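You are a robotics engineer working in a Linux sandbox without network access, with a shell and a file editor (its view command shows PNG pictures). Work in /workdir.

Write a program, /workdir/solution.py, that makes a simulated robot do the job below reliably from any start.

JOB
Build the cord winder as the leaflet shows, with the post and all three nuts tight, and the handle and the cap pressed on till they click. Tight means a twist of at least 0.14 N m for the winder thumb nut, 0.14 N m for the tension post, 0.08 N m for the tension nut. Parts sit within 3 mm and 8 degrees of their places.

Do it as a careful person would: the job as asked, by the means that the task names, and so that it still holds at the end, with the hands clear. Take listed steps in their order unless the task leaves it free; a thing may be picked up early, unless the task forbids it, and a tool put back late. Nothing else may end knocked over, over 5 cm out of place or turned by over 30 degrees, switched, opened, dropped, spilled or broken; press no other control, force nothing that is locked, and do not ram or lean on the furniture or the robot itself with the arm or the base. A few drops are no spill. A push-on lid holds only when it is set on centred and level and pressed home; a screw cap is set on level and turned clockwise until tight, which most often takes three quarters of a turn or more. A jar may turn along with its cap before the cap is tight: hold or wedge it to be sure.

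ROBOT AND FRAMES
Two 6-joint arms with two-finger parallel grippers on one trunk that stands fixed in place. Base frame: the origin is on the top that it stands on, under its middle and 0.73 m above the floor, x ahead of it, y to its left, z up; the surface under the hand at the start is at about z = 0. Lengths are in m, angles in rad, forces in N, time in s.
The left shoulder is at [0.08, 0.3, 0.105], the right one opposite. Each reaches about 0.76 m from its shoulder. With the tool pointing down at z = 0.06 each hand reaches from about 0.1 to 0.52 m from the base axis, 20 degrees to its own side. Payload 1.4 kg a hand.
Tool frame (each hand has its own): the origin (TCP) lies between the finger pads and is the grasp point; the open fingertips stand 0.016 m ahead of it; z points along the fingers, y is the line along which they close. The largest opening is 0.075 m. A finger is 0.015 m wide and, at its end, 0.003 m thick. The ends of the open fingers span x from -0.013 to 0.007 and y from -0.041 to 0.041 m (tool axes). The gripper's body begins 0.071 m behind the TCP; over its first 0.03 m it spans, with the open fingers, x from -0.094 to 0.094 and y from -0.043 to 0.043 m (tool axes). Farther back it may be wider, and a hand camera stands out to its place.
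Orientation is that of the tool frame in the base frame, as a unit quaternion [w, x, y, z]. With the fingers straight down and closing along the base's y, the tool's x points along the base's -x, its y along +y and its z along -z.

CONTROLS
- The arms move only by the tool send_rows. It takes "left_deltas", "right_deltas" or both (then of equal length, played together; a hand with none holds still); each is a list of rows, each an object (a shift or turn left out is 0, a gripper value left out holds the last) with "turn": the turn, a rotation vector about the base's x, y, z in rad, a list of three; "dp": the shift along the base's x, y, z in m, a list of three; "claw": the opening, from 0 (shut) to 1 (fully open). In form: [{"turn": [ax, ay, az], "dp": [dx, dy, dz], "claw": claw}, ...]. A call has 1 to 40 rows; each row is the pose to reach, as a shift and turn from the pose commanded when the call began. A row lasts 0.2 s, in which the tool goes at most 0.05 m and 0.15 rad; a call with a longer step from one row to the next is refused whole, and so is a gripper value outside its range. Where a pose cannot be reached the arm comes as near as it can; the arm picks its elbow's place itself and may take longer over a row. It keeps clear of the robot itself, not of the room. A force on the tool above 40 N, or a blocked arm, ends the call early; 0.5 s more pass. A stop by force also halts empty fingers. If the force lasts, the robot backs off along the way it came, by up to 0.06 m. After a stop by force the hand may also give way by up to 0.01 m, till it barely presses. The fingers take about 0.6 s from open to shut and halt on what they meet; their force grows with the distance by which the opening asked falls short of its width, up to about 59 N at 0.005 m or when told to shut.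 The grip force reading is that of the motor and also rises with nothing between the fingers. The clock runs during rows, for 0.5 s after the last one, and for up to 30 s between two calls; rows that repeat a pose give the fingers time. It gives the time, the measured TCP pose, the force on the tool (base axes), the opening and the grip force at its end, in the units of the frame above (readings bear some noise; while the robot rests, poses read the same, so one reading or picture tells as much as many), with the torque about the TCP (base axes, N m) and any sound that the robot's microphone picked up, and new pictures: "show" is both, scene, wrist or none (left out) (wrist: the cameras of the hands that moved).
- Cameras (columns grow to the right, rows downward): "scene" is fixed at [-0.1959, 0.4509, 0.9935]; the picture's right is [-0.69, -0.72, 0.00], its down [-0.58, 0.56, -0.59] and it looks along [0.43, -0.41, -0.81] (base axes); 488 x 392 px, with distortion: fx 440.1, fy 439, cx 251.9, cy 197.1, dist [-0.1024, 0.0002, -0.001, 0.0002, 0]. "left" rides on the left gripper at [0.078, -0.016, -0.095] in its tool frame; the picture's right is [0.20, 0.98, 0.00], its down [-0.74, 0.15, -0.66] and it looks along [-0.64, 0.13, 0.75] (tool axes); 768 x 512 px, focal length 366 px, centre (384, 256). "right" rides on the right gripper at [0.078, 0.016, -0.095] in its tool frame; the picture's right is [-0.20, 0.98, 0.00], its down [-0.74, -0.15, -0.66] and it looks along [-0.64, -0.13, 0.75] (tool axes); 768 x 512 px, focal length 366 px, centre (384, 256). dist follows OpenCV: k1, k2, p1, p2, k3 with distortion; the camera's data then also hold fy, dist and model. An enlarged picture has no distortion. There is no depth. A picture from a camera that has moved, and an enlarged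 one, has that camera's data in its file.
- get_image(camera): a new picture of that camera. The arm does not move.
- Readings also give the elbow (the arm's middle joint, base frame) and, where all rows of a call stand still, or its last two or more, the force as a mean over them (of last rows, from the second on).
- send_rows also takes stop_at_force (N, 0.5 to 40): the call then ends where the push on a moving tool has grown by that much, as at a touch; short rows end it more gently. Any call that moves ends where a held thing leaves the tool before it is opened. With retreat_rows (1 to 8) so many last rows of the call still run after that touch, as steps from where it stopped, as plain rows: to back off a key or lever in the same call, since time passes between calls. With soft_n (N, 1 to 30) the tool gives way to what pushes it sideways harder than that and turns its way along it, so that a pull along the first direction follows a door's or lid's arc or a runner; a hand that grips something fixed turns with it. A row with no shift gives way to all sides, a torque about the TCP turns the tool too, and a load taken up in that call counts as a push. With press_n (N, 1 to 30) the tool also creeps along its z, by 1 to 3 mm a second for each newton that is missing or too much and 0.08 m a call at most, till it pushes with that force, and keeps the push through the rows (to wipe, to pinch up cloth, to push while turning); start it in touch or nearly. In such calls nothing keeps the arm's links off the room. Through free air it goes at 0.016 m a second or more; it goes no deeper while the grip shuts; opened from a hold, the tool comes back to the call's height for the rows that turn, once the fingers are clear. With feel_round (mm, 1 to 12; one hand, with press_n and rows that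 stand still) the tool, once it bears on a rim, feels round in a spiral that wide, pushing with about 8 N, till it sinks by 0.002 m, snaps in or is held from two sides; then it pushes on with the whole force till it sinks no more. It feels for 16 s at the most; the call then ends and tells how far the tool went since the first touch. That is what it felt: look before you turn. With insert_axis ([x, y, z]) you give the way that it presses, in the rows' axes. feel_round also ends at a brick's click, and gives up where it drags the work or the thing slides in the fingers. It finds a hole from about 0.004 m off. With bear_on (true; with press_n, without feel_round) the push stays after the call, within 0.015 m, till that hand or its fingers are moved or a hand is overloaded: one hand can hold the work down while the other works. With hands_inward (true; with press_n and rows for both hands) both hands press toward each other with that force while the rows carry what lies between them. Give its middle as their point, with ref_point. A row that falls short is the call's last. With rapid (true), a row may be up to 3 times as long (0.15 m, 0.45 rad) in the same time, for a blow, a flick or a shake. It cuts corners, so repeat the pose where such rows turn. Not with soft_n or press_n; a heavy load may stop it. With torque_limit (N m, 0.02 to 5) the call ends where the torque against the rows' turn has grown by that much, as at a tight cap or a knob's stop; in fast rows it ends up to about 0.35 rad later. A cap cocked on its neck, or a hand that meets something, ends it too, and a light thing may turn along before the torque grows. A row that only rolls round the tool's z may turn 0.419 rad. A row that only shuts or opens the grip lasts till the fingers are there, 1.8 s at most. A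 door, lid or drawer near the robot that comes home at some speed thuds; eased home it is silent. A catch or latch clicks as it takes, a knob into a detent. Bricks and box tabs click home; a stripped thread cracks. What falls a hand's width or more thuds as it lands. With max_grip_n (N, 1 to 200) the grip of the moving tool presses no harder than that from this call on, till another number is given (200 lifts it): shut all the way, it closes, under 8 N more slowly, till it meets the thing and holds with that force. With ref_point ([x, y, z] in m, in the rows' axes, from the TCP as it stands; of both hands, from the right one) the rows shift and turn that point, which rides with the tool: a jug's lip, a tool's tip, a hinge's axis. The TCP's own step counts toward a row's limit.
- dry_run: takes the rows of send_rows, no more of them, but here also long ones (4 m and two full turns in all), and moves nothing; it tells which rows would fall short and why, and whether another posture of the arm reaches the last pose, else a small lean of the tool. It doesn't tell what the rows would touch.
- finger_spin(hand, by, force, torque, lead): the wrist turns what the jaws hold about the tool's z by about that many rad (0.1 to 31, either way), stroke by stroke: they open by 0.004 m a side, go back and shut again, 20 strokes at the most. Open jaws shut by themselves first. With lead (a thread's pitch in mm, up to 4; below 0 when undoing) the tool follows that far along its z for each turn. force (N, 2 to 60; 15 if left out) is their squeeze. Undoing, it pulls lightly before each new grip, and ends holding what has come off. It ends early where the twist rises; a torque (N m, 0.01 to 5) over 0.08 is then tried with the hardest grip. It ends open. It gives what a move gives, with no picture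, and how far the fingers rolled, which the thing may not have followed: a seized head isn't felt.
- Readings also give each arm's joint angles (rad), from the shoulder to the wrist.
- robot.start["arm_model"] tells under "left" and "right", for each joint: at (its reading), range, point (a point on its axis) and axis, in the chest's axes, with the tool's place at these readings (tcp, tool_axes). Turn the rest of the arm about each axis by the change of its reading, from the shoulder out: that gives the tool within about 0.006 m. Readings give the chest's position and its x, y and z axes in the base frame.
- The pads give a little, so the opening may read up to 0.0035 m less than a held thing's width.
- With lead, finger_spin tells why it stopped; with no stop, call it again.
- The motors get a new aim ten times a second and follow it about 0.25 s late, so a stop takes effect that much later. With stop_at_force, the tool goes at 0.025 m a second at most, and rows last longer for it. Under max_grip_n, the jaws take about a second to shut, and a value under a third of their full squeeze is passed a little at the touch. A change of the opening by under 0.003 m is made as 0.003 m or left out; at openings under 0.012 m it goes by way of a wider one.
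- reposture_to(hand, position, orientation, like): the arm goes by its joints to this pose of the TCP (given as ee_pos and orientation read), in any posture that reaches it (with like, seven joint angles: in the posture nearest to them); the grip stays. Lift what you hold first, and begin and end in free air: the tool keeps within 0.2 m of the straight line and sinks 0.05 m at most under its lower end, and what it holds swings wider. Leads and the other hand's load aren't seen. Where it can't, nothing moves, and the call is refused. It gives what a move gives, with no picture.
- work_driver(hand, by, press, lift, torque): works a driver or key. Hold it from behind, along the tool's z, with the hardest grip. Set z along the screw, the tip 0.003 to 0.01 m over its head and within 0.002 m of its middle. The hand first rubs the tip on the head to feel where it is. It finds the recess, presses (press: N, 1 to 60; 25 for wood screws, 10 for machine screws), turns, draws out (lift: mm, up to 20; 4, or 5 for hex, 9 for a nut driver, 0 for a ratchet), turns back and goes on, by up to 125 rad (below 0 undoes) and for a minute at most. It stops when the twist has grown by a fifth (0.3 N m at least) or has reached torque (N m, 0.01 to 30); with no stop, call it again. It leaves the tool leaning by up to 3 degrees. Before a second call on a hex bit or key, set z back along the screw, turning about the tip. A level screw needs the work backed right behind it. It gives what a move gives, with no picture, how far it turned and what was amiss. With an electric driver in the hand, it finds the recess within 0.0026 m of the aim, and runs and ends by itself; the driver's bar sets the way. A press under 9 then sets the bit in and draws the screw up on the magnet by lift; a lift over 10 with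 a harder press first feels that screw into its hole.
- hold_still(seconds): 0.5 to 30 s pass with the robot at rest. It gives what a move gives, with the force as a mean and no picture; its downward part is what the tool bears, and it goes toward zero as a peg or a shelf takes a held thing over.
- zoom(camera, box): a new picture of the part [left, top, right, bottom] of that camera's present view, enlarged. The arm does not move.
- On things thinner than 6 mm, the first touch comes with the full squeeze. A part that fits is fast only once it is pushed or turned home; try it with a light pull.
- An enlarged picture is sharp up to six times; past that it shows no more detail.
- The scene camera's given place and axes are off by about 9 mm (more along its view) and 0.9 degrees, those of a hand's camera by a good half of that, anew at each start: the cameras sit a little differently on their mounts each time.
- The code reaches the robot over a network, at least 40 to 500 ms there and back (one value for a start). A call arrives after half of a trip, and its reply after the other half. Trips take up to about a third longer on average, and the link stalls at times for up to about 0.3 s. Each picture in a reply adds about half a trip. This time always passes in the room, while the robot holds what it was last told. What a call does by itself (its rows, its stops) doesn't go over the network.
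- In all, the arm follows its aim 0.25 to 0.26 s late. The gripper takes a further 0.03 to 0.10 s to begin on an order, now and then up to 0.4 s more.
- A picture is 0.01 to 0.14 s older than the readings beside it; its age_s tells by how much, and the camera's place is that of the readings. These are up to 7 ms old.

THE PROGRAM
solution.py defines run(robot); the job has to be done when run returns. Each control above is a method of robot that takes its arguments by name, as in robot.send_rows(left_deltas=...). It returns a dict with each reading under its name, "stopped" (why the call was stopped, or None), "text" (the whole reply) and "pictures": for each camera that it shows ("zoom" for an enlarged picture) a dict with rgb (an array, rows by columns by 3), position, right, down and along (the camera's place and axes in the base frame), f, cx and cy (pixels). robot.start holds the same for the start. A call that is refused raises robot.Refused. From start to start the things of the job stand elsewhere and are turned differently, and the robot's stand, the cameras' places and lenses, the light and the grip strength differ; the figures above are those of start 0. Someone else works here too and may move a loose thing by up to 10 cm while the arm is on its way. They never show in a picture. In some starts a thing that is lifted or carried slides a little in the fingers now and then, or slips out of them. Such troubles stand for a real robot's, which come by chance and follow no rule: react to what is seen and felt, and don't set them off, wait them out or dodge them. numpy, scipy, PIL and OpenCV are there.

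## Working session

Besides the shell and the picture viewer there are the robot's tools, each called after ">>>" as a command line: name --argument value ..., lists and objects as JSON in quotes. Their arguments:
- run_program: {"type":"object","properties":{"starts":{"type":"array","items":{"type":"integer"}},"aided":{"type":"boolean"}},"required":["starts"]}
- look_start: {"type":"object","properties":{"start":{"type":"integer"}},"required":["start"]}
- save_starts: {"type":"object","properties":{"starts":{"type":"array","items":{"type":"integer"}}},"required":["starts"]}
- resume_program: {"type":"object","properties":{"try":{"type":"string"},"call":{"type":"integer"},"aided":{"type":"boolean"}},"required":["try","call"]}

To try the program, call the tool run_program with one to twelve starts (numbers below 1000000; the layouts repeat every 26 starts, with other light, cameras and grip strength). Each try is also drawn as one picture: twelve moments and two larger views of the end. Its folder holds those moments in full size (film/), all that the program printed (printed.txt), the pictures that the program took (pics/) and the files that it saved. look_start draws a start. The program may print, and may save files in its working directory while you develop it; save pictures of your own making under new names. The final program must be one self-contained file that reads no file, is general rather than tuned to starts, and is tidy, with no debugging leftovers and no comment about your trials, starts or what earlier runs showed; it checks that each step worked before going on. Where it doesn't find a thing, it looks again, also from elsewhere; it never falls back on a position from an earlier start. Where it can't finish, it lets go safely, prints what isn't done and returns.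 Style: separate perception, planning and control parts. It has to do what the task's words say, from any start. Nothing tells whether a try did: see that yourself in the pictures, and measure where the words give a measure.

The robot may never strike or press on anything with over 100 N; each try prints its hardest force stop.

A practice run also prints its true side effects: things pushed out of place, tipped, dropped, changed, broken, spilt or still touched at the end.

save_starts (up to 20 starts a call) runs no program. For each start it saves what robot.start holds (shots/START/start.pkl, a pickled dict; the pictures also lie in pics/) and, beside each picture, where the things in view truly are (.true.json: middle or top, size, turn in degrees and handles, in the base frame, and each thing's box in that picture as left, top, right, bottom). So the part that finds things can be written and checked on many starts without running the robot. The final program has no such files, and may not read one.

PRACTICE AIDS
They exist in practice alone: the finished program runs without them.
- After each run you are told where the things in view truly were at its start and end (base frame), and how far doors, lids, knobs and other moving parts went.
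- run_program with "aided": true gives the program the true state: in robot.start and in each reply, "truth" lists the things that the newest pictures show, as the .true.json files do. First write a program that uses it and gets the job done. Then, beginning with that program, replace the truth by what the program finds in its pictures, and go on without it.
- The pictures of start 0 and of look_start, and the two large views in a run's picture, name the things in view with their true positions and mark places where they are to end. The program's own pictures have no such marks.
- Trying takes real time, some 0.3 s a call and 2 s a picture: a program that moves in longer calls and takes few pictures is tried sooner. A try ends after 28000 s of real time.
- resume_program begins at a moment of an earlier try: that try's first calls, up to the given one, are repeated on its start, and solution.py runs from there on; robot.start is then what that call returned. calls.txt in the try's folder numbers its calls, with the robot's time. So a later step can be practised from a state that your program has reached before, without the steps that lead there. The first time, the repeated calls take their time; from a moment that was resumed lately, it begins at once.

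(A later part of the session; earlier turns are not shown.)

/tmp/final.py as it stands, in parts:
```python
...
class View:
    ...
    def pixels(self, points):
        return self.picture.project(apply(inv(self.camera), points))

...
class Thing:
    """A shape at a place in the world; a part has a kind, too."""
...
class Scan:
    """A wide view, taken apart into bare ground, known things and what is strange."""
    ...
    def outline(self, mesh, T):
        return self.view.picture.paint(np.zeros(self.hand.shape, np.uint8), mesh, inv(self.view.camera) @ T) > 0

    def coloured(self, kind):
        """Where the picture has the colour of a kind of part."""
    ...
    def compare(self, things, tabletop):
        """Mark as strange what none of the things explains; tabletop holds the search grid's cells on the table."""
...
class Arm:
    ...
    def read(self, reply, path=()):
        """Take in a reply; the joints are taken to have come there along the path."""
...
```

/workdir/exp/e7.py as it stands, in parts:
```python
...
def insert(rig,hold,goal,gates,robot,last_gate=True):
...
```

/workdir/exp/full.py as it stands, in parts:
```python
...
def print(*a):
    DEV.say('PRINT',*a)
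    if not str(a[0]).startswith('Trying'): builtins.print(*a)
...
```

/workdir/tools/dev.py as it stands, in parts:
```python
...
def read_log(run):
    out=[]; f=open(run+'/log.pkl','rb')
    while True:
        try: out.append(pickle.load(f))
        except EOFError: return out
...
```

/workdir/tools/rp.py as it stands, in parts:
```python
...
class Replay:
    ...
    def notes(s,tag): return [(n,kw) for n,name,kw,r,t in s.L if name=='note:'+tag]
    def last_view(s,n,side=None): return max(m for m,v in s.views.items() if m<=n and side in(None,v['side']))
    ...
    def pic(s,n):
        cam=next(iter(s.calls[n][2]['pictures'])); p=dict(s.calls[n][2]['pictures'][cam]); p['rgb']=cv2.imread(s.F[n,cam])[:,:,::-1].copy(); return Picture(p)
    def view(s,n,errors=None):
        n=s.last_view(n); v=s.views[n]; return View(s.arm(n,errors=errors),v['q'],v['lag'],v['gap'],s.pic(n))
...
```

```bash
cd /workdir && cat src/f_scanning.py; grep -n "def found" -A12 tools/dev.py
```

```text
# ======================================================================================
# Perception: what lies on the table
# ======================================================================================

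def grown(mask, pixels):
    """A mask widened by some pixels, or narrowed if they are fewer than none."""
    disc = cv2.getStructuringElement(cv2.MORPH_ELLIPSE, (2 * abs(int(pixels)) + 1,) * 2)
    return (cv2.dilate if pixels > 0 else cv2.erode)(mask.astype(np.uint8), disc) > 0


def tones_against_table(view):
    """A view's tones less those of the table; the grey fingers tell what the table looks like in this light."""
    tones = view.picture.tones()
    fingers = grown(view.picture.paint(np.zeros(tones.shape[:2], np.uint8), *view.hand_parts[0]), -4)
    table, samples = np.median(tones[fingers], axis=0) + np.float32([0.74, 0.12, 0.28]), tones[::6, ::6].reshape(-1, 3)
    for reach in (0.1, 0.06):
        near = samples[np.linalg.norm((samples - table) * [0.2, 1, 1], axis=1) < reach]
        table = np.median(near, axis=0) if len(near) > 200 else table
    return tones - table


def even_ground(tones, region, tone, leeway):
    """Where in a region the tones are those of a ground that changes only slowly about a tone."""
    def near(reference, reach):
        away = tones - reference
        return region & (np.hypot(away[..., 1], away[..., 2]) < reach * leeway) & (away[..., 0] > -0.7) & (away[..., 0] < 0.6)

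    weights = near(tone, 1.4).astype(np.float32)[..., None]
    sums = cv2.blur(np.concatenate([tones * weights, weights], -1), (81, 81))
    return near((sums[..., :3] + 0.02 * tone) / (sums[..., 3:] + 0.02), 1.0)


@functools.lru_cache(2)
def face_and_features(mesh):
    """The top face of the plate or the board, and what stands on it."""
    slab, *features = mesh.solids
    return Mesh(np.concatenate([slab[2:] - [0, 0, 0.1], slab[2:]])[[1, 0, 2, 3]]), Mesh(*features, *[LETTERING] * (mesh is PLATE))


class Scan:
    """A wide view, taken apart into bare ground, known things and what is strange."""

    def __init__(self, view):
        self.view, self.tones = view, tones_against_table(view)
        self.hand = view.hand_mask(view.picture, 7)
        slopes = sum(cv2.Sobel(self.tones, cv2.CV_32F, *order, scale=1 / 8) ** 2 for order in ((1, 0), (0, 1))).sum(-1)
        self.sharp = slopes > 0.035 ** 2 + 12 * np.median(slopes[::4, ::4])
        self.table = grown(grown(even_ground(self.tones, ~self.hand, np.zeros(3, np.float32), 0.07) & ~self.sharp, -3), 3)
        self.known = self.strange = np.zeros_like(self.hand)
        self.colours = {}

    def outline(self, mesh, T):
        return self.view.picture.paint(np.zeros(self.hand.shape, np.uint8), mesh, inv(self.view.camera) @ T) > 0

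    def coloured(self, kind):
        """Where the picture has the colour of a kind of part."""
        if kind.tone.tobytes() not in self.colours:
            hues, hue = self.tones[..., 1:], kind.tone[1:]
            away = hues - np.clip(hues @ hue / (hue @ hue), 1, 1.3)[..., None] * hue
            alike = np.hypot(away[..., 0], away[..., 1]) < 0.09 + 0.3 * np.linalg.norm(hue)
            self.colours[kind.tone.tobytes()] = alike & (np.abs(self.tones[..., 0] - kind.tone[0]) < 0.6) & ~self.table
        return self.colours[kind.tone.tobytes()]

    def scale(self, point):
        """Pixels to a metre at a point."""
        return self.view.picture.f / max(apply(inv(self.view.camera), point)[2], 0.05)

    def bare_on(self, fixture):
        """Where the plate or the board shows as it is, with nothing on it."""
        margin = 2 + 2.5 * MM * self.scale(fixture.middle)
        face, features = (self.outline(mesh, fixture.pose) for mesh in face_and_features(fixture.mesh))
        inside = grown(face, -margin) & ~grown(features, margin) & ~self.hand
        rest = grown(self.outline(fixture.mesh, fixture.pose), margin) & ~inside
        if inside.sum() < 200:
            return rest
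        tone = np.median(self.tones[inside], axis=0)
        hues, hue = self.tones[..., 1:], tone[1:]
        away = hues - np.clip(hues @ hue / (hue @ hue), 0, 1)[..., None] * hue
        return even_ground(self.tones, inside, tone, 0.1) & ~self.sharp | rest & (np.hypot(away[..., 0], away[..., 1]) < 0.13)

    def hidden(self, things):
        """What the hand, its arm and the tall fixtures hide."""
        mask = self.outline(UPPER_ARM, self.view.arm.links(self.view.q)[1])
        for thing in things:
            if thing.mesh in (SHOULDER, TRUNK_FOOT, POLE, LEAFLET, CONE, FOLDED_ARM):
                mask |= self.outline(thing.mesh, thing.pose)
        return grown(mask, 6) | self.hand

    def explain(self, part):
        """Strike a part off what is strange."""
        self.known = self.known | grown(self.outline(part.mesh, part.pose), 3 + 3.5 * MM * self.scale(part.middle))
        self.strange = self.strange & ~self.known

    def compare(self, things, tabletop):
        """Mark as strange what none of the things explains; tabletop holds the search grid's cells on the table."""
        for thing in things:
            if thing.kind:
                self.explain(thing)
            elif thing.mesh in (PLATE, BOARD):
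                self.known = self.known | self.bare_on(thing)
        ground = self.view.on_level(np.indices(self.hand.shape[::-1]).T, 5 * MM)
        strange = tabletop[SEARCH_GRID.index(ground)] & ~self.table & ~self.hidden(things) & ~self.known
        self.strange = grown(grown(grown(strange, 2), -4), 2)

    def plain(self, part, things):
        """Where a part is not hidden by the hand or by another thing."""
        covers = [self.outline(mesh, self.view.camera @ T) for mesh, T in hiding(self.view, things, part.middle, part.mesh.size)
                  if mesh not in (PLATE, BOARD) and np.linalg.norm(apply(T, mesh.centre)) < self.distance(part.middle) + 20 * MM]
        return ~self.hand & ~np.any(covers, axis=0)

    def distance(self, point):
        return np.linalg.norm(point - self.view.camera[:3, 3])

    def lacks(self, part, things):
        """Whether the place of a part is in plain view and has nothing of its colour."""
        if self.distance(part.middle) > 0.5 or not self.view.picture.contains(self.view.pixels(part.middle), 25):
            return False
        place = grown(self.outline(part.mesh, part.pose), 6 * MM * self.scale(part.middle))
        plain = place & self.plain(part, things) & ~self.hidden(things)
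        return plain.sum() > 0.8 * place.sum() and (plain & self.coloured(part.kind)).sum() < 0.03 * place.sum()

    def has_colour(self, part, things):
        """Whether what can be seen of a fitted part has its colour."""
        inside = self.outline(part.mesh, part.pose) & self.plain(part, [thing for thing in things if thing.middle[2] > part.middle[2]])
        DEV.say('  colour', inside.sum(), self.coloured(part.kind)[inside].mean() if inside.any() else 0)  #DEV
        return inside.any() and self.coloured(part.kind)[inside].mean() > 0.25

    def leads(self, blob):
        """The kinds of part that a patch of the picture may show, each with the point at which to look for it."""
        found = {}
        for kind in dict.fromkeys(KIT):
            piece = (blob & self.coloured(kind)).astype(np.float32)
            left, top, width, height = cv2.boundingRect(piece.astype(np.uint8))
            scale = self.scale(self.view.on_level([left + width / 2, top + height / 2], 10 * MM))
            if piece.sum() > (0.12 * kind.mesh.size ** 2 + 10e-6) * scale ** 2 and max(width, height) < 0.17 * scale:
                pixel = cv2.minMaxLoc(cv2.stackBlur(piece, (2 * int(1.3 * kind.mesh.size * scale) + 1,) * 2))[3]
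                found[kind] = self.view.on_level(pixel, 5 * MM + kind.mesh.centre[2] / 2)
        return found

    def bears_out(self, part, support):
        """Whether a fitted part fills a patch of its own colour that ends at its outline and is strange enough."""
        inside, scale = self.outline(part.mesh, part.pose) & ~self.hand, self.scale(part.middle)
        around = grown(inside, 4 + 5 * MM * scale) & ~grown(inside, 2 + 1.5 * MM * scale)
        coloured = self.coloured(part.kind)
        if not inside.any():
            return False
        DEV.share = np.array([coloured[inside].mean(), self.strange[inside].mean(), (coloured & ~self.known)[around].mean()])  #DEV
        needed = (0.15 if support > 0.5 else 0.3) if part.kind in (HANDLE, CORE, POST) else 0.55
        return coloured[inside].mean() > 0.4 and self.strange[inside].mean() > needed and (coloured & ~self.known)[around].mean() < 0.3


def blobs_of(mask):
    """The connected patches of a mask, the largest first."""
    count, labels, stats, _ = cv2.connectedComponentsWithStats(mask.astype(np.uint8))
    return [labels == i for i in sorted(range(1, count), key=lambda i: -stats[i, cv2.CC_STAT_AREA])[:30]]


def tabletop_of(bare):
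    """The cells of the search grid that lie on the table, from those that were seen bare."""
    patches = blobs_of(grown(grown(bare, -2), 2))
    cells = np.argwhere(np.any([patch for patch in patches if patch.sum() > 0.2 * patches[0].sum()], axis=0))
    hull = cv2.convexHull(cells[:, ::-1].astype(np.int32))
    return grown(cv2.fillConvexPoly(np.zeros(bare.shape, np.uint8), hull, 1), -2)


def possible_cones(stand, bare, tabletop):
    """The foremost places beside the leaflet at which cones of cord may stand, as the table was not seen bare there."""
    covered = (ndimage.distance_transform_edt(~bare) * SEARCH_GRID.pitch > 41 * MM) & grown(tabletop, 30)
    cones = []
    for x in np.r_[-625:-264:30, 265:720:20]:
        points = apply(stand, lattice([x], np.arange(-15, 110, 5), [0]) * MM)
        cones += [upright(*point[:2]) for point in points[covered[SEARCH_GRID.index(points)]][:1]]
    return cones


def likely_parts(view, picture, leads, things, guesses):
    """Of the kinds that the leads name, the parts that fit an enlarged picture and their supports, the likeliest first."""
    fits = [(fit, kind) for kind, point in leads.items()
            for fit in search_part(view, picture, kind, point, 9 * MM + 0.4 * kind.mesh.size, things, guesses)[:1]
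            if fit.support > kind.clarity + 0.05 * (guesses is leaning_guesses) and fit.visible > 0.7]
    fits.sort(key=lambda item: -item[0].evidence)
    DEV.fits = {kind: fit for fit, kind in fits}  #DEV
    return [(Thing(kind.mesh, view.camera @ fit.pose, kind), fit.support) for fit, kind in fits]


class Poll:
    """How a part lies, as several views tell it."""

    def __init__(self, kind):
        self.kind, self.votes = kind, []

    def alike(self, a, b):
        agreement = a[:3, 2] @ b[:3, 2]
        return (abs(agreement) if self.kind.reversible else agreement) > 0.95 and (self.kind is not CRANK or a[:3, 0] @ b[:3, 0] > 0.95)

    def add(self, view, fits, weight):
        fresh = []
        for fit in fits:
            T = view.camera @ fit.pose
            if fit.support > 0.33 and not any(self.alike(T, other) for other, _ in fresh):
                fresh.append((T, weight * (fit.support - 0.27) * max(fit.evidence, 0) / max(fits[0].evidence, 1e-9)))
        self.votes += fresh

    def result(self):
        """The likeliest pose, and by how much it leads."""
        totals = [sum(weight for other, weight in self.votes if self.alike(T, other)) + 1e-3 * own for T, own in self.votes]
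        best = self.votes[int(np.argmax(totals))][0]
        rivals = [total for (T, _), total in zip(self.votes, totals) if not self.alike(T, best)]
        return best @ self.kind.flip if self.kind.reversible and best[2, 2] < 0 else best, max(totals) - max(rivals, default=0.0)
```

```bash
cd /workdir && sed -n 150,363p src/f_finding.py
```

```text
def turn_to_arm(picture, T, others):
    """The turn by whole teeth that lays the arm of a crank wheel, in the pose T, on the one in the picture."""
    window = picture.around(CRANK.mesh, apply(T, ARM_TOP * MM * EZ), 25 * MM, 0.6 * MM)

    def evidence(turn):
        edges = Edges(window, CRANK_ARM, T @ turn, others, 150)
        if len(edges) < 8:
            return 0.0
        offsets, sureness, _ = edges.search(T @ turn, 3)
        return (np.mean(sureness * (np.abs(offsets) < 2)) - 0.2) * edges.length

    return max(hinged(twist(EZ), full_circle(CRANK_TEETH)), key=evidence)


def fit_closely(picture, mesh, T, prior, spread, others):
    """Fit a part whose pose T is right within about two millimetres; all is in the camera's axes."""
    for pitch, reaches in zip(mesh.pitches[1:], [(6, 4, 3), (5, 3.5, 2.5, 2.5)]):
        window = picture.around(mesh, apply(T, mesh.centre), 10 * pitch, pitch)
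        fit = fit_edges(window, mesh, T, prior, spread, others, reaches, 300)
        T = fit.pose
        if mesh is CRANK.mesh and pitch > mesh.pitches[-1]:
            T, prior = np.array([T, prior]) @ turn_to_arm(picture, T, others)
    return fit


def turns_to_try(kind, T):
    """The turns about the vertical that give a part in the pose T a new look."""
    if abs(T[2, 2]) > 0.98:
        steps = {0: 1, 18: 4, 60: 8, 180: 16, 360: 56}[round(kind.period / DEG)]
        return np.arange(steps) * kind.period / steps
    steps = 2 * int(np.clip(kind.height / MM / 1.8, 18 if kind.mesh.wire else 8, 40))
    return full_circle(steps)[:steps // 2 if kind.reversible else steps]


def level_under(things, point):
    """The height of the plate or the board at a point, or else of the table."""
    for mesh, top in ((PLATE, PLATE_TOP), (BOARD, BOARD_TOP)):
        for thing in things:
            if thing.mesh is mesh and mesh.distance(apply(inv(thing.pose), [[*point[:2], 5 * MM]]))[0] < 0:
                return top * MM
    return 0.0


def ground_of(part, things):
    """The height of what a part lies on; under a disc on its peg that is the board."""
    bottom = part.kind.bottom(part.pose)
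    return max(min(level_under(things, part.middle), bottom), bottom - 10 * MM, 0.0)


def holders_near(things, kind, point, radius):
    """The poses in which the board's holders near a point keep a part of a kind."""
    poses = [thing.pose @ T for thing in things if thing.mesh is BOARD for held, T in HOLDERS if held is kind]
    return [T for T in poses if np.linalg.norm((T[:3, 3] - point)[:2]) < radius]


def along_sight(view, T, point, rise):
    """T moved along the line of sight through a point till it lies higher by rise."""
    sight = point - view.camera[:3, 3]
    return shifted(T, sight * rise / min(sight[2], -0.02))


def resting_guesses(view, kind, point, things):
    """For each way to rest, the poses that a part could have with its middle on the line of sight through a point."""
    for rest in kind.rests:
        T = shifted(rest, point - apply(rest, kind.mesh.centre))
        raised = along_sight(view, T, point, BOARD_TOP * MM - kind.bottom(T))
        T = along_sight(view, T, point, level_under(things, apply(raised, kind.mesh.centre)) - kind.bottom(T))
        yield hinged(twist(EZ, apply(T, kind.mesh.centre)), turns_to_try(kind, T)) @ T
    for T in holders_near(things, kind, point, 20 * MM):
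        yield [T]


def leaning_guesses(view, kind, point, things):
    """The same for a part that is propped up by something else."""
    for tilt in np.array([16, 32, 48, 70, 110, 132, 148, 164][:4 if kind.reversible else 8]) * DEG:
        T = pose(rotation=rot(tilt * EX))
        T = shifted(T, point - apply(T, kind.mesh.centre))
        T = along_sight(view, T, point, level_under(things, point) - kind.bottom(T))
        yield hinged(twist(EZ, apply(T, kind.mesh.centre)), full_circle(int(8 + 16 * np.sin(tilt)))) @ T


def at_rest(view, kind, T, things):
    """The resting pose that is next to T as the view sees it, or None."""
    down, middle = -T[2, :3], apply(T, kind.mesh.centre)
    holders = [H for H in holders_near(things, kind, middle, 7 * MM) if H[:3, 2] @ T[:3, 2] > 0.9]
    rest = holders[0] if holders else min(kind.rests, key=lambda rest: kind.apart(down, -rest[2, :3]))
    if kind.apart(down, -rest[2, :3]) > 10 * DEG:
        return None
    face = -rest[2, :3]
    if not kind.sides:
        face = np.r_[unit(down[:2]) * np.linalg.norm(face[:2]), abs(face[2]) * np.sign(down[2]) if kind.reversible else face[2]]
    T = turned(T, swing_between(T[:3, :3] @ face, -EZ), middle)
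    raised = along_sight(view, T, middle, BOARD_TOP * MM - kind.bottom(T))
    levels = [kind.bottom(rest)] if holders else [level_under(things, p) for p in (apply(raised, kind.mesh.centre), middle)]
    level = min(levels, key=lambda level: abs(level - kind.bottom(T)))
    return along_sight(view, T, middle, level - kind.bottom(T))


def sunk(kind, T, things):
    """How deep a part would be in the table, the plate or the board."""
    skin = apply(T, kind.skin[:, :3])
    fixtures = [thing for thing in things if thing.mesh in (PLATE, BOARD)]
    return -min([kind.bottom(T)] + [thing.mesh.distance(apply(inv(thing.pose), skin)).min() for thing in fixtures])


def bore_contrast(picture, kind, T):
    """How uneven the end that faces the camera looks, and how squarely it faces it."""
    facing = -T[:3, 2] @ unit(T[:3, 3])
    spots = np.vstack([ring(radius, (facing > 0) * kind.height / MM, 16) for radius in (1, 2.2, 3.4, 5, 6)]) * MM
    lightness = np.log(sample(cv2.GaussianBlur(picture.rgb, (0, 0), 2), picture.project(apply(T, spots))).sum(-1) + 15.0)
    plane = np.c_[spots[:, :2], np.ones(len(spots))]
    return np.std(lightness - plane @ np.linalg.lstsq(plane, lightness, rcond=None)[0]), facing


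def fit_part(view, picture, kind, T, things):
    """Fit a part near a pose in the world, resting on level ground unless the picture says otherwise."""
    back, R = inv(view.camera), view.camera[:3, :3].T
    others = hiding(view, things, apply(T, kind.mesh.centre), kind.mesh.size)
    fit = fit_closely(picture, kind.mesh, back @ T, back @ T, spread_of(8 * MM, 12 * DEG), others)
    fit.evidence -= 0.15 * abs(fit.evidence)
    found = view.camera @ fit.pose
    rest, depth = at_rest(view, kind, found, things), sunk(kind, found, things)
    sunken = depth > 2 * MM
    if rest is None and not sunken:
        return fit
    leeway = 12 * DEG if rest is None else 0.6 * DEG
    rest = along_sight(view, found, apply(found, kind.mesh.centre), depth) if rest is None else rest
    spread = in_axes(R, spread_of([5 * MM, 5 * MM, 0.5 * MM], [leeway, leeway, 10 * DEG]))
    level = fit_closely(picture, kind.mesh, back @ rest, back @ rest, spread, others)
    level.evidence -= abs(level.evidence) * np.clip((abs(kind.bottom(view.camera @ level.pose) - kind.bottom(rest)) - 2 * MM) / (6 * MM), 0, 1)
    return level if sunken or level.evidence > fit.evidence else fit


def search_part(view, picture, kind, point, radius, things, guesses=resting_guesses):
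    """The fits of a part within a radius of a point, the best first."""
    back, mesh = inv(view.camera), kind.mesh
    window = picture.around(mesh, apply(back, point), radius, mesh.pitches[0])
    others = hiding(view, things, point, mesh.size)
    pixels = int(radius * window.f / apply(back, point)[2])
    found = []
    for group in guesses(view, kind, point, things):
        slid = sorted((slide_search(window, mesh, back @ T, pixels, others) for T in group), key=lambda item: -item[0])
        rivals = [item for item in slid if item[1][:3, 2] @ slid[0][1][:3, 2] < 0]
        found += slid[:1 + (len(slid) > 8)] + rivals[:1]
    found.sort(key=lambda item: -item[0])
    fits = [fit_part(view, picture, kind, view.camera @ T, things) for score, T in found[:6] if score >= 0.6 * found[0][0]]
    for fit in fits if kind.blind else ():
        contrast, facing = bore_contrast(picture, kind, fit.pose)
        if abs(facing) > 0.2 and (contrast > 0.06) != (facing < 0):
            fit.evidence -= 0.6 * abs(fit.evidence)
    return sorted(fits, key=lambda fit: -fit.evidence)


def refit_part(view, picture, part, radius, things, doubt):
    """Fit a part that should be within a radius of where it was, turned much as it was, and as high within a doubt."""
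    back, mesh, R = inv(view.camera), part.mesh, view.camera[:3, :3].T
    window = picture.around(mesh, apply(back, part.middle), radius, mesh.pitches[0])
    pixels, others = int(radius * window.f / apply(back, part.middle)[2]), hiding(view, things, part.middle, mesh.size)
    fits = []
    for rise in (0, -2 * doubt, 2 * doubt):
        T = along_sight(view, part.pose, part.middle, rise)
        slid = slide_search(window, mesh, back @ T, pixels, others)[1]
        T = turned(slid, swing_between(slid[:3, 2], R @ T[:3, 2]), apply(slid, mesh.centre))
        fits.append(fit_closely(picture, mesh, T, T, in_axes(R, spread_of(6 * MM, [1.5 * DEG, 1.5 * DEG, 8 * DEG])), others))
    fit = max(fits, key=lambda fit: fit.support)
    seen = Thing(mesh, view.camera @ fit.pose, part.kind)
    DEV.say('  refit sup %.2f' % fit.support, (seen.middle - part.middle) * 1e3, 'doubt %.1f' % (doubt * 1e3))  #DEV
    fit.pose = back @ with_depth_mended(view, seen, (part.middle - seen.middle)[2], doubt)
    return fit


def with_depth_mended(view, part, rise, doubt):
    """A part's pose, moved along the line of sight by the share of a rise, known within a doubt, that the view leaves open."""
    drop = (view.camera[:3, 3] - part.middle)[2]
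    error = drop * 0.2 * MM / max(part.kind.waists[:, 0].max(), 0.5 * part.mesh.size)
    return along_sight(view, part.pose, part.middle, rise * error ** 2 / (error ** 2 + doubt ** 2))


def fit_seated(view, picture, kind, seat, things, rises=(0,), turns=None):
    """Fit a part that should be on the axis of its seat, about one of the rises over it, and turned in any way."""
    back = inv(view.camera)
    others = hiding(view, things, apply(seat, kind.mesh.centre), kind.mesh.size)
    spread = in_axes(back[:3, :3], spread_of([1.0 * MM, 1.0 * MM, 4 * MM], [1.5 * DEG, 1.5 * DEG, 6 * DEG]))
    if turns is None:
        turns = np.array([0, -6, 6, -12, 12]) * DEG if kind.sides else turns_to_try(kind, seat)
    guesses = [back @ shifted(T, rise * EZ) for T in spun(seat, turns) for rise in rises]
    window = picture.around(kind.mesh, apply(back @ seat, kind.mesh.centre), 8 * MM + max(rises), kind.mesh.pitches[0])
    slid = sorted(((*slide_search(window, kind.mesh, T, 4, others), T) for T in guesses), key=lambda item: -item[0])
    fits = [fit_closely(picture, kind.mesh, T, pose(prior[:3, 3], T[:3, :3]), spread, others) for _, T, prior in slid[:3]]
    return max(fits, key=lambda fit: fit.support * min(fit.visible / 0.4, 1))


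def fit_load(view, picture, kind, hand):
    """Fit a part between the fingers, given the pose that the hand should have in the part's frame."""
    to_camera = inv(view.arm.mount)

    def fit_near(prior, shift, turn):
        hinge = carry(prior[:3, 3] - apply(to_camera, Grasp.PAD))
        spread = hinge @ in_axes(to_camera[:3, :3], spread_of([shift, 0.3 * MM, shift], [0.5 * DEG, turn, 0.5 * DEG])) @ hinge.T
        spread += in_axes(prior[:3, :3], spread_of(0, [0, 0, 6 * DEG * (kind is not GUIDE or max(abs(hand[:2, 1])) < 0.98)]))
        return fit_closely(picture, kind.mesh, prior, prior, spread, view.hand_parts)

    fit = fit_near(to_camera @ inv(hand), 1.2 * MM, 2 * DEG)
    window = picture.around(kind.mesh, apply(fit.pose, kind.mesh.centre), 14 * MM, kind.mesh.pitches[0])
    pixels = max(4, int(1.8 * MM / kind.mesh.pitches[0]))
    for turns in ([0], [-24, -16, -8, 8, 16, 24]):
        slips = [to_camera @ shifted(turned(inv(hand), turn * DEG * EY, Grasp.PAD), [x * MM, 0, z * MM])
                 for turn, x, z in lattice(turns, [-4, 0, 4], [0, 4])]
        _, T = max((slide(window, kind.mesh, T, pixels, view.hand_parts, 100) for T in slips), key=lambda item: item[0])
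        slipped = fit_near(to_camera @ inv(Grasp.centred(inv(view.arm.mount @ T))), 3 * MM, (5 if any(turns) else 2) * DEG)
        fit = slipped if slipped.support > max(fit.support + 0.08, 0.32) else fit
    return fit
```

```bash
cd /workdir && cat tools/rp.py; sed -n 1,200p tools/dev.py | cut -c1-220 | head -90; cat exp/full.py
```

```text
# replay helpers
import sys; sys.path.insert(0,'/workdir/tools')
import dev,numpy as np,glob,pickle,time
dev.one_thread()
np.set_printoptions(suppress=True,linewidth=200,precision=1)
dev.load_src(globals())
class _D:
    def __getattr__(s,k): return lambda *a,**kw:None
DEV=_D()
KBN={k.name:k for k in KIT}
class Replay:
    def __init__(s,run):
        s.run=run if '/' in run else '/workdir/runs/'+run; s.L=dev.read_log(s.run); s.F=dev.pic_files(s.run)
        s.start=s.L[0][3]
        for p in s.start['pictures'].values(): p['rgb']=np.zeros((512,768,3),np.uint8)
        s.views={n:kw for n,name,kw,r,t in s.L if name=='note:view'}
        s.calls={n:(name,kw,r) for n,name,kw,r,t in s.L if not name.startswith('note')}
    def notes(s,tag): return [(n,kw) for n,name,kw,r,t in s.L if name=='note:'+tag]
    def last_view(s,n,side=None): return max(m for m,v in s.views.items() if m<=n and side in(None,v['side']))
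    def arm(s,n,side=None,errors=None):
        v=s.views[s.last_view(n,side)]; A=TrueArm(v['side'],s.start); A.set_errors(v['errors'] if errors is None else errors); A.mount=v['mount']; return A
    def things(s,n):
        return [Thing(KBN[k].mesh,T.astype(float),KBN[k]) if k in KBN else Thing(globals()[k],T.astype(float)) for k,T in s.views[s.last_view(n)]['things']]
    def pic(s,n):
        cam=next(iter(s.calls[n][2]['pictures'])); p=dict(s.calls[n][2]['pictures'][cam]); p['rgb']=cv2.imread(s.F[n,cam])[:,:,::-1].copy(); return Picture(p)
    def view(s,n,errors=None):
        n=s.last_view(n); v=s.views[n]; return View(s.arm(n,errors=errors),v['q'],v['lag'],v['gap'],s.pic(n))
    def hand(s,n,side):
        A=s.arm(n,side); return A.hand(A.kinematics.from_reply(s.calls[n][2]))
def name_of(t): return t.kind.name if t.kind else next(n for n,m in globals().items() if m is t.mesh)
# development helpers (not part of the solution)
import glob, pickle, time, os, sys
def load_src(g, upto=None):
    for f in sorted(glob.glob('/workdir/src/*.py')):
        if upto and os.path.basename(f)[0]>upto: break
        exec(compile(open(f).read(), f, 'exec'), g)
class Recorder:
    def __init__(s, robot):
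        s._r=robot; s.start=robot.start; s.Refused=robot.Refused; s._f=open('log.pkl','wb'); s._t=time.time(); s._n=0
        s._dump('start',{},robot.start)
    def _dump(s,name,kw,r):
        d={k:v for k,v in r.items() if k!='pictures'}
        d['pictures']={c:{k:v for k,v in p.items() if k!='rgb'} for c,p in r.get('pictures',{}).items()}
        pickle.dump((s._n,name,kw,d,time.time()-s._t),s._f); s._f.flush(); s._n+=1
    def note(s,tag,**kw):
        pickle.dump((s._n-1,'note:'+tag,kw,{},time.time()-s._t),s._f); s._f.flush()
    def __getattr__(s,name):
        fn=getattr(s._r,name)
        def call(**kw):
            if s._n>1900 or time.time()-s._t>8000: raise RuntimeError("dev cap")
            try: r=fn(**kw)
            except s.Refused as e:
                s._dump(name,kw,{'text':'REFUSED '+str(e)}); raise
            s._dump(name,kw,r); return r
        return call
def read_log(run):
    out=[]; f=open(run+'/log.pkl','rb')
    while True:
        try: out.append(pickle.load(f))
        except EOFError: return out
def pic_files(run):
    """(call index, camera) -> png file, by order."""
    L=read_log(run); out={}
    for cam in ('left','right','scene','zoom'):
        files=sorted(glob.glob(run+f'/pics/*_{cam}.png'),key=lambda f:int(os.path.basename(f).split('_')[0]))
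        calls=[n for n,name,kw,r,t in L if cam in r.get('pictures',{})]
        if files and len(files)!=len(calls): print('picture count differs',cam,len(files),len(calls))
        for n,f in zip(calls,files): out[n,cam]=f
    return out
def load_pic(run,n,cam,L=None,F=None):
    import cv2
    L=L or read_log(run); F=F or pic_files(run)
    r=next(r for m,name,kw,r,t in L if m==n and not name.startswith('note'))
    p=dict(r['pictures'][cam]); p['rgb']=cv2.imread(F[n,cam])[:,:,::-1].copy()
    return p
def one_thread():
    import ctypes,numpy,scipy.linalg
        lib=ctypes.CDLL(l)
        for f in('scipy_openblas_set_num_threads64_','scipy_openblas_set_num_threads','openblas_set_num_threads64_','openblas_set_num_threads'):
            if hasattr(lib,f): getattr(lib,f)(1)
# development wrapper: logs to log.txt, prints little
import os,time,traceback,builtins,pickle
KN={'crank wheel':CRANK,'idler gear':IDLER,'reel pinion':PINION,'drive flange':DRIVE_FLANGE,'reel core':CORE,'top flange':TOP_FLANGE,'tension disc':DISC,'tension spring':SPRING,'cord guide':GUIDE,'winder thumb nut':THUMB_NUT,'idler cap':CAP,'crank handle':HANDLE,'tension post':POST,'tension nut':TENSION_NUT}
MESHES={n:m for n,m in globals().items() if isinstance(m,Mesh)}
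def freeze(things): return [(t.kind.name if t.kind else next(n for n,m in MESHES.items() if m is t.mesh),np.float32(t.pose)) for t in things]
class DEV:
    U6=np.array([1e3]*3+[1/DEG]*3); robot=None; f=None; job=None; pics=0
    def say(*a):
        if DEV.f: builtins.print('%4d'%(DEV.robot._n-1),*[np.round(x,2 if np.abs(x).max()<1 else 1) if isinstance(x,(float,np.floating,np.ndarray)) else x for x in a],file=DEV.f,flush=True)
    def view(rig,v): v.n=DEV.robot._n-1; DEV.robot.note('view',side=v.side,q=v.q,lag=v.lag,gap=v.gap,mount=v.arm.mount,errors=v.arm.errors.copy(),things=freeze(rig.room.things),plate=rig.calibration.plate)
    def note(tag,v,part=None,fit=None,**kw): DEV.robot.note(tag,view=v.n,errors=v.arm.errors.copy(),kind=part and part.kind.name,pose=part and part.pose,fit=fit and (fit.pose,fit.support,fit.visible),**kw)
    def true(arm,kind,near):
        c=[th for th in arm.reply.get('truth',[]) if KN.get(th['name']) is kind]
        return min(c,key=lambda th:np.linalg.norm(th['centre']-near)) if c else None
    def tz(hold):
        m=apply(hold.pose,hold.kind.mesh.centre); th=DEV.true(hold.arm,hold.kind,m)
        return '' if th is None else 'true z %.0f (est %.1f) tilt %d yaw %d'%(th['centre'][2]*1e3,m[2]*1e3,th['tilt'],th['yaw'])
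    def gate(hold,gate,k,e0,e1,droop): DEV.say('  gate %.1f try %d droop %.1f'%(gate*1e3,k,droop*1e3),e0*1e3,e1*1e3,hold.arm.force,DEV.tz(hold))
    def hover(hold,seat,planned): DEV.say('  hover lean %.0f gap %.1f'%(hold.grasp.lean/DEG,hold.arm.gap*1e3),difference(seat,planned)*DEV.U6,DEV.tz(hold))
    def keyed(hold,flats): DEV.say('  keyed flats %.0f flange %.0f'%(flats/DEG%60,azimuth(hold.pose[:3,0])/DEG%60),DEV.tz(hold),'pinion',[t['yaw']%60 for t in hold.arm.reply.get('truth',[]) if 'pinion' in t['name']])
    def stroke(s,hand,end): DEV.say('  stroke tw %.2f lag %.1f dz %.1f gap %.1f'%(s.arm.twist,(s.angle_of(hand,end)-end)/DEG,(s.arm.hand[2,3]-hand[2,3])*1e3,s.arm.gap*1e3),s.arm.force,DEV.tz(s.hold),s.arm.heard)
    def twisted(s,hand,a): DEV.say('   twist %.2f at %.1f lag %.1f'%(s.arm.twist,a/DEG,(s.angle_of(hand,a)-a)/DEG),s.arm.force,DEV.tz(s.hold),s.arm.heard)
    def found(scan,part,g,new):
        f=DEV.fits[part.kind]; ok=scan.bears_out(part,f.support); DEV.say('  found' if ok and new else '  reject',part.kind.name,part.middle*1e3,'tilt %.0f sup %.2f vis %.2f'%(tilt_of(part.pose)/DEG,f.support,f.visible),DEV.share,g.__name__[:4]); DEV.note('found',scan.view,part,f)
    def inspected(v,part,fits,poll):
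        DEV.say(' inspect',part.kind.name,v.side,part.middle*1e3,' '.join('%.0f/z%.0f/%.2f/%.2f'%(tilt_of(v.camera@f.pose)/DEG,part.kind.bottom(v.camera@f.pose)*1e3,f.support,f.evidence/fits[0].evidence) for f in fits[:5]),'lead %.2f'%poll.result()[1] if poll.votes else 'none'); DEV.note('inspect',v,part,fits[0] if fits else None)
    def checked(v,step,fit,miss,shown): DEV.say(' check sup %.2f vis %.2f'%(fit.support,fit.visible),miss*DEV.U6); DEV.note('check',v,Thing(step.kind.mesh,shown,step.kind),fit,step=step.name)
    def surveyed(job): DEV.say('surveyed; missing',[k.name for k in job.survey.missing()],len(job.survey.loose()),'cpu %.0f'%time.process_time())
    def step(job,step): DEV.say('STEP',step.name,'t %.0f cpu %.0f'%(max(a.reply['clock'] for a in job.rig.arms.values()),time.process_time()))
def print(*a):
    DEV.say('PRINT',*a)
    if not str(a[0]).startswith('Trying'): builtins.print(*a)
real_run=run
def run(robot):
    np.set_printoptions(suppress=True,linewidth=200); DEV.robot=dev.Recorder(robot); DEV.f=open('log.txt','w')
    try: real_run(DEV.robot)
    except Exception: DEV.say('CRASH',traceback.format_exc()); traceback.print_exc(limit=-2)
    import resource; builtins.print('cpu %.0f mem %d'%(time.process_time(),resource.getrusage(0).ru_maxrss//1024))
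```

```bash
cd /workdir && cat > /tmp/d8.py <<'E'
exec(open('/workdir/tools/rp.py').read())
R=Replay('026_start121')
rows=[]
tabletop=np.ones(SEARCH_GRID.shape,bool)
seen=set()
for n,kw in R.notes('found'):
    if kw['kind']!='tension spring' or n>200 or n in seen: continue
    seen.add(n)
    v=R.view(kw['view']); things=R.things(R.last_view(n)); later=[m for m in R.views if m>n]
    things=[t for t in things if t.mesh not in (PLATE,BOARD)]+[t for t in R.things(min(later)) if t.mesh in (PLATE,BOARD)]
    s=Scan(v); s.compare(things,tabletop); part=Thing(SPRING.mesh,kw['pose'],SPRING)
    u,w=v.pixels(part.middle).astype(int); sl=np.s_[max(w-50,0):w+50,max(u-50,0):u+50]
    ims=[v.picture.rgb[sl][:,:,::-1]]+[np.dstack([m[sl]]*3).astype(np.uint8)*255 for m in (s.strange,s.sharp,s.coloured(SPRING),s.outline(part.mesh,part.pose))]
    z=R.pic(n).rgb[:,:,::-1]
    rows.append(np.hstack([cv2.resize(i,(220,220),interpolation=cv2.INTER_NEAREST) for i in ims]+[cv2.resize(z,(330,220))]))
cv2.imwrite('v/b.png',np.vstack(rows))
E
python /tmp/d8.py
```

```text
(no output)
```

View /workdir/v/b.png

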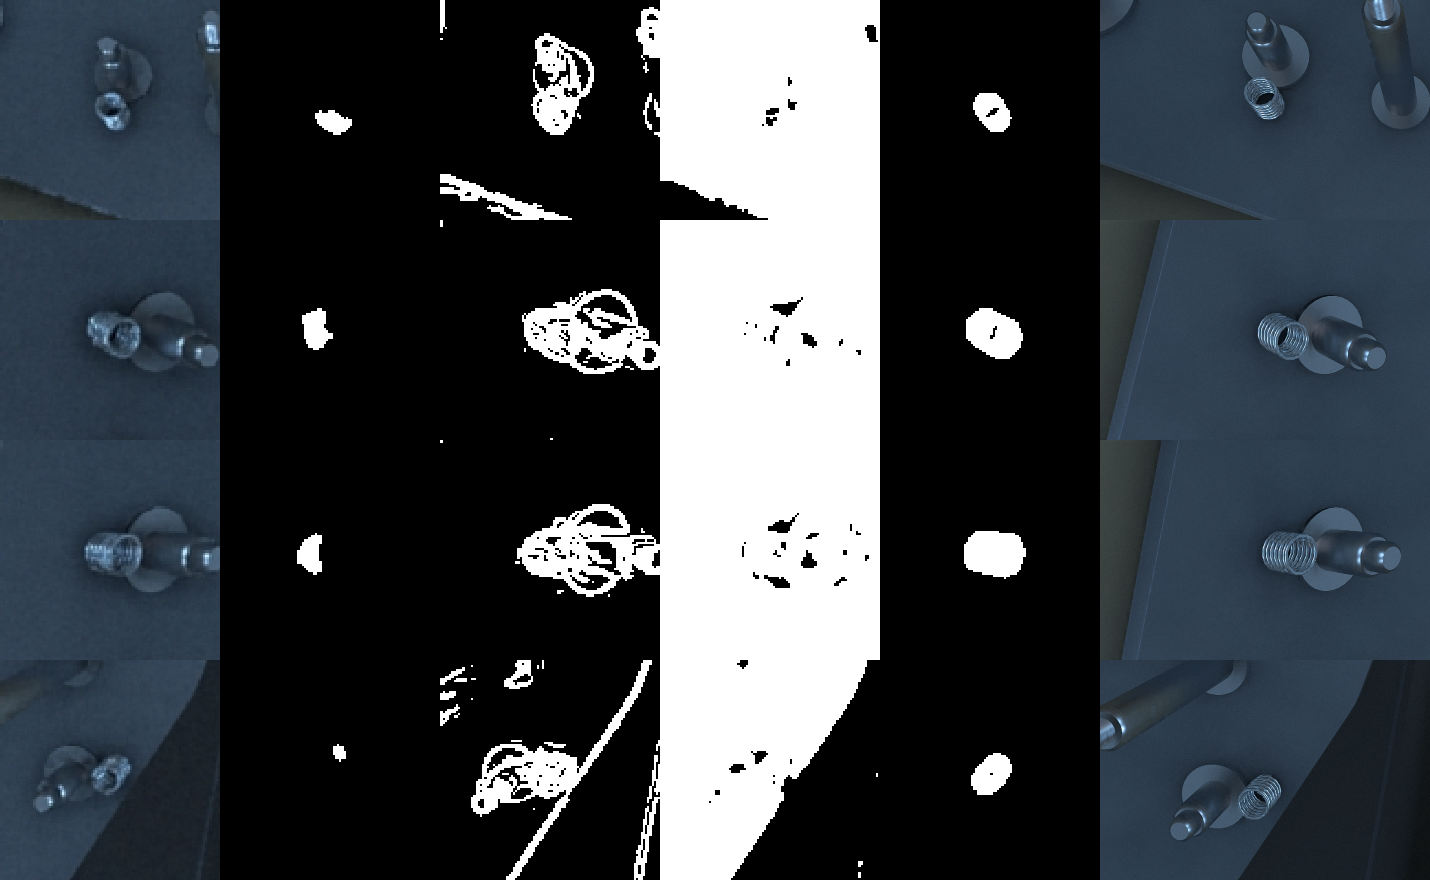

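```bash
cd /workdir && cat > /tmp/d9.py <<'E'
import sys; sys.path.insert(0,'/workdir/tools')
import dev,glob,numpy as np
for run in ['022_start43','025_start95','026_start121']:
    L=dev.read_log('/workdir/runs/'+run); k=0
    for n,name,kw,r,t in L:
        for th in r.get('truth',[]):
            if 'spring' in th['name'] and k<2: print(run,n,th['centre'],th['tilt']); k+=1
E
python /tmp/d9.py; grep -h "tension spring" runs/025_start95/log.txt | head -5 | cut -c1-170; cat tools/t11.py; cat tools/ghosts.py; cat tools/surv.py
```

```text
022_start43 6 [0.321, -0.087, 0.021] 0
022_start43 7 [0.321, -0.087, 0.021] 0
025_start95 10 [0.321, -0.087, 0.021] 0
025_start95 11 [0.321, -0.087, 0.021] 0
026_start121 8 [0.321, -0.087, 0.021] 0
026_start121 9 [0.321, -0.087, 0.021] 0
  79   reject tension spring [321.1 -93.4  21. ] tilt 0 sup 0.47 vis 1.00 [0.81 0.49 0.  ] rest
  79   reject tension spring [320.8 -91.5  21.4] tilt 23 sup 0.69 vis 1.00 [0.91 0.37 0.05] lean
 115   found tension spring [321.2 -93.4  21. ] tilt 0 sup 0.50 vis 1.00 [0.89 0.81 0.01] rest
 144  inspect tension spring right [321.2 -93.4  21. ] 0/z14/0.57/1.00 lead 0.30
 144  aside tension spring left 16
# offline planner test from true poses
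exec(open('/workdir/tools/rp.py').read()); exec(open('exp/full.py').read().split('def print')[0])
dev.one_thread(); import builtins
OUT=[]; DEV.say=lambda *a:OUT.append(' '.join(str(np.round(x)) if isinstance(x,(float,np.ndarray)) else str(x) for x in a).strip())
class FS(Survey):
    def __init__(s,rig): s.rig,s.room=rig,rig.room; s.mounted=set(); s.last_known={}; s.doubted=None; s.just_gone=set(); s.tabletop=(SEARCH_GRID.x>-0.1)&(SEARCH_GRID.x<0.8)&(np.abs(SEARCH_GRID.y)<0.75)
    def inspect(s,p): return True
    def search(s,*a,**kw): pass
    def question(s,p): pass
    def track_down(s): pass
def take(cls,rig,part,t):
    h=cls(rig,rig.arms[t.arm.side],part,t.grasp.closed()); return h
def set_down(s,goal):
    c,T=goal.best(s.arm.model,s.rig.room_of(s.arm),s.grasp); assert c<np.inf
    T=at_rest_(s.kind,T); s.part.pose=T; s.rig.hold=None; s.rig.room.things.append(s.part)
def at_rest_(kind,T):
    down=-T[2,:3]; rest=min(kind.rests,key=lambda r:kind.apart(down,-r[2,:3])); face=-rest[2,:3]
    if not kind.sides: face=np.r_[unit(down[:2])*np.linalg.norm(face[:2]),abs(face[2])*np.sign(down[2]) if kind.reversible else face[2]]
    T=kind.grounded(turned(T,swing_between(T[:3,:3]@face,-EZ),apply(T,kind.mesh.centre)),0.); return T@kind.flip if kind.reversible and T[2,2]<0 else T
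def shove(cls,rig,part,t,way): part.pose=shifted(part.pose,way)
Hold.take=classmethod(take); Hold.set_down=set_down; Hold.shove=classmethod(shove)
def world(run):
    R=Replay(run); n=int(next(l for l in open(R.run+'/log.txt') if 'STEP' in l).split()[0]); n=min(m for m in R.views if m>n)
    job=Job(R); rig=job.rig; cal=rig.calibration
    for sd,a in cal.arms.items(): v=R.views[R.last_view(n,sd)]; a.set_errors(v['errors']); a.mount=v['mount']
    cal.guess(PLATE,R.views[n]['plate']); rig.room.things=TRUNK.things+[t for t in R.things(n) if t.mesh is not POLE and t.mesh is not TRUNK_FOOT and not(t.mesh is CONE and min(np.linalg.norm((t.middle-a.kinematics.origin)[:2]) for a in rig.arms.values())<0.2)]
    job.survey=FS(rig); job.handling=Handling(rig,job.survey)
    for p in job.survey.loose():
        if p.kind in(DISC,GUIDE):
            h=holders_near(rig.room.things,p.kind,p.middle,45*MM if p.kind is GUIDE else 25*MM)
            if h: p.pose=h[0]
    return rig,job
if __name__=='__main__':
  rng=np.random.default_rng(int(sys.argv[1]))
  for s in sys.argv[2:]:
    rig,job=world(s); res=[]
    for p in job.survey.loose(): p.pose=turned(p.pose,EZ*rng.uniform(0,6.3)*(abs(p.pose[2,2])<.9),p.middle)
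    for st in STEPS:
        if not job.survey.loose(st.kind): continue
        OUT.clear(); t0=time.time(); ok=True
        for _ in range(8):
            if job.clear_plate(): break
        try: h=job.handling.fetch(st,functools.partial(job.goal_of,st)); part=h.part; rig.room.things.append(part)
        except Trouble as e: OUT.append('FAIL '+str(e)); part=job.survey.loose(st.kind)[0]
        if len(OUT)>1 or time.time()-t0>5 or float(OUT[0].split()[1])>10: res.append('  %s (%.0fs): %s'%(st.name,time.time()-t0,' | '.join(OUT).replace('plan ','').replace("'",'').replace('right','R').replace('left','L').replace('layover','lay')))
        part.pose=job.seat_of(st)@upright(0,0,0,np.pi*(st.kind is CRANK)); job.placed[st]=part; job.survey.mounted.add(part)
    builtins.print(s,'\n'.join(res),flush=True)
exec(open('/workdir/tools/rp.py').read())
for run in sys.argv[1:]:
    R=Replay(run); L=[l for l in open(R.run+'/log.txt') if 'surveyed' in l]
    if not L: continue
    n=int(L[0].split()[0]); true=[]
    for m in sorted(R.calls):
        for t in R.calls[m][2].get('truth',[]):
            k=t['name'].replace('winder thumb','thumb'); c=np.array(t['centre'])
            if k in KBN and all(a!=k or np.linalg.norm(b-c)>0.004 for a,b in true) and sum(a==k for a,b in true)<KIT.count(KBN[k]): true.append((k,c))
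    th=[t for t in R.things(n+4) if t.kind]
    print(run,n,'ghosts',[(t.kind.name,(t.middle*1e3).round().tolist()) for t in th if all(a!=t.kind.name or np.linalg.norm(b-t.middle)>0.016 for a,b in true)],'lost',[(a,(b*1e3).round().tolist()) for a,b in true if all(a!=t.kind.name or np.linalg.norm(b-t.middle)>0.016 for t in th)])
def load_views(s,run='007'):
    run=f'/workdir/runs/{run}_start{s}'; L=dev.read_log(run); F=dev.pic_files(run)
    start=dict(L[0][3]); start['pictures']={c:dev.load_pic(run,0,c,L,F) for c in('left','right')}
    cal=Calibration(start); V=[]; truth={}
    qp={sd:a.kinematics.from_reply(start) for sd,a in cal.arms.items()}; lag={sd:np.zeros(6) for sd in qp}
    for n,name,kw,r,t in L:
        if 'left_ee_pos' in r:
            for sd,a in cal.arms.items():
                q=a.kinematics.from_reply(r); lag[sd]=np.clip(lag[sd]-(q-qp[sd])/TrueArm.PLAY,-1,1); qp[sd]=q
                if sd in r.get('pictures',{}):
                    v=View(a,q,lag[sd],r[sd+'_finger_gap'],Picture(dev.load_pic(run,n,sd,L,F))); v.n=n; v.tiles=lambda n=n:[dev.load_pic(run,n+i,'zoom',L,F) for i in(1,2,3,4)]; V.append(v)
        tr=r.get('truth')
        if tr:
            for th in (tr if isinstance(tr,list) else sum(tr.values(),[])): truth[th['name'],tuple(th['centre'])]=th
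    return cal,V,list(truth.values())
def load_cal(s):
    cal,V,truth=load_views(s); st,cov,sg,mounts=pickle.load(open('/workdir/v/cals.pkl','rb'))[s]
    cal.state,cal.covariance=st,cov; cal.plate=upright(*st[:2],0,st[2])
    cal.sightings=[(a,b,c,Fit(d['pose'],d['information'],d['support'],d['visible'],1),e) for a,b,c,d,e in sg]
    for sd,a in cal.arms.items(): a.mount=mounts[sd]; a.set_errors(st[cal.slots[sd]])
    return cal,V,truth
NAMES={'crank wheel':'crank','idler gear':'idler','reel pinion':'pinion','drive flange':'dflange','reel core':'core','top flange':'tflange','tension disc':'disc','tension spring':'spring','cord guide':'guide','winder thumb nut':'nut','idler cap':'cap','crank handle':'handle','tension post':'post','tension nut':'tnut'}
```

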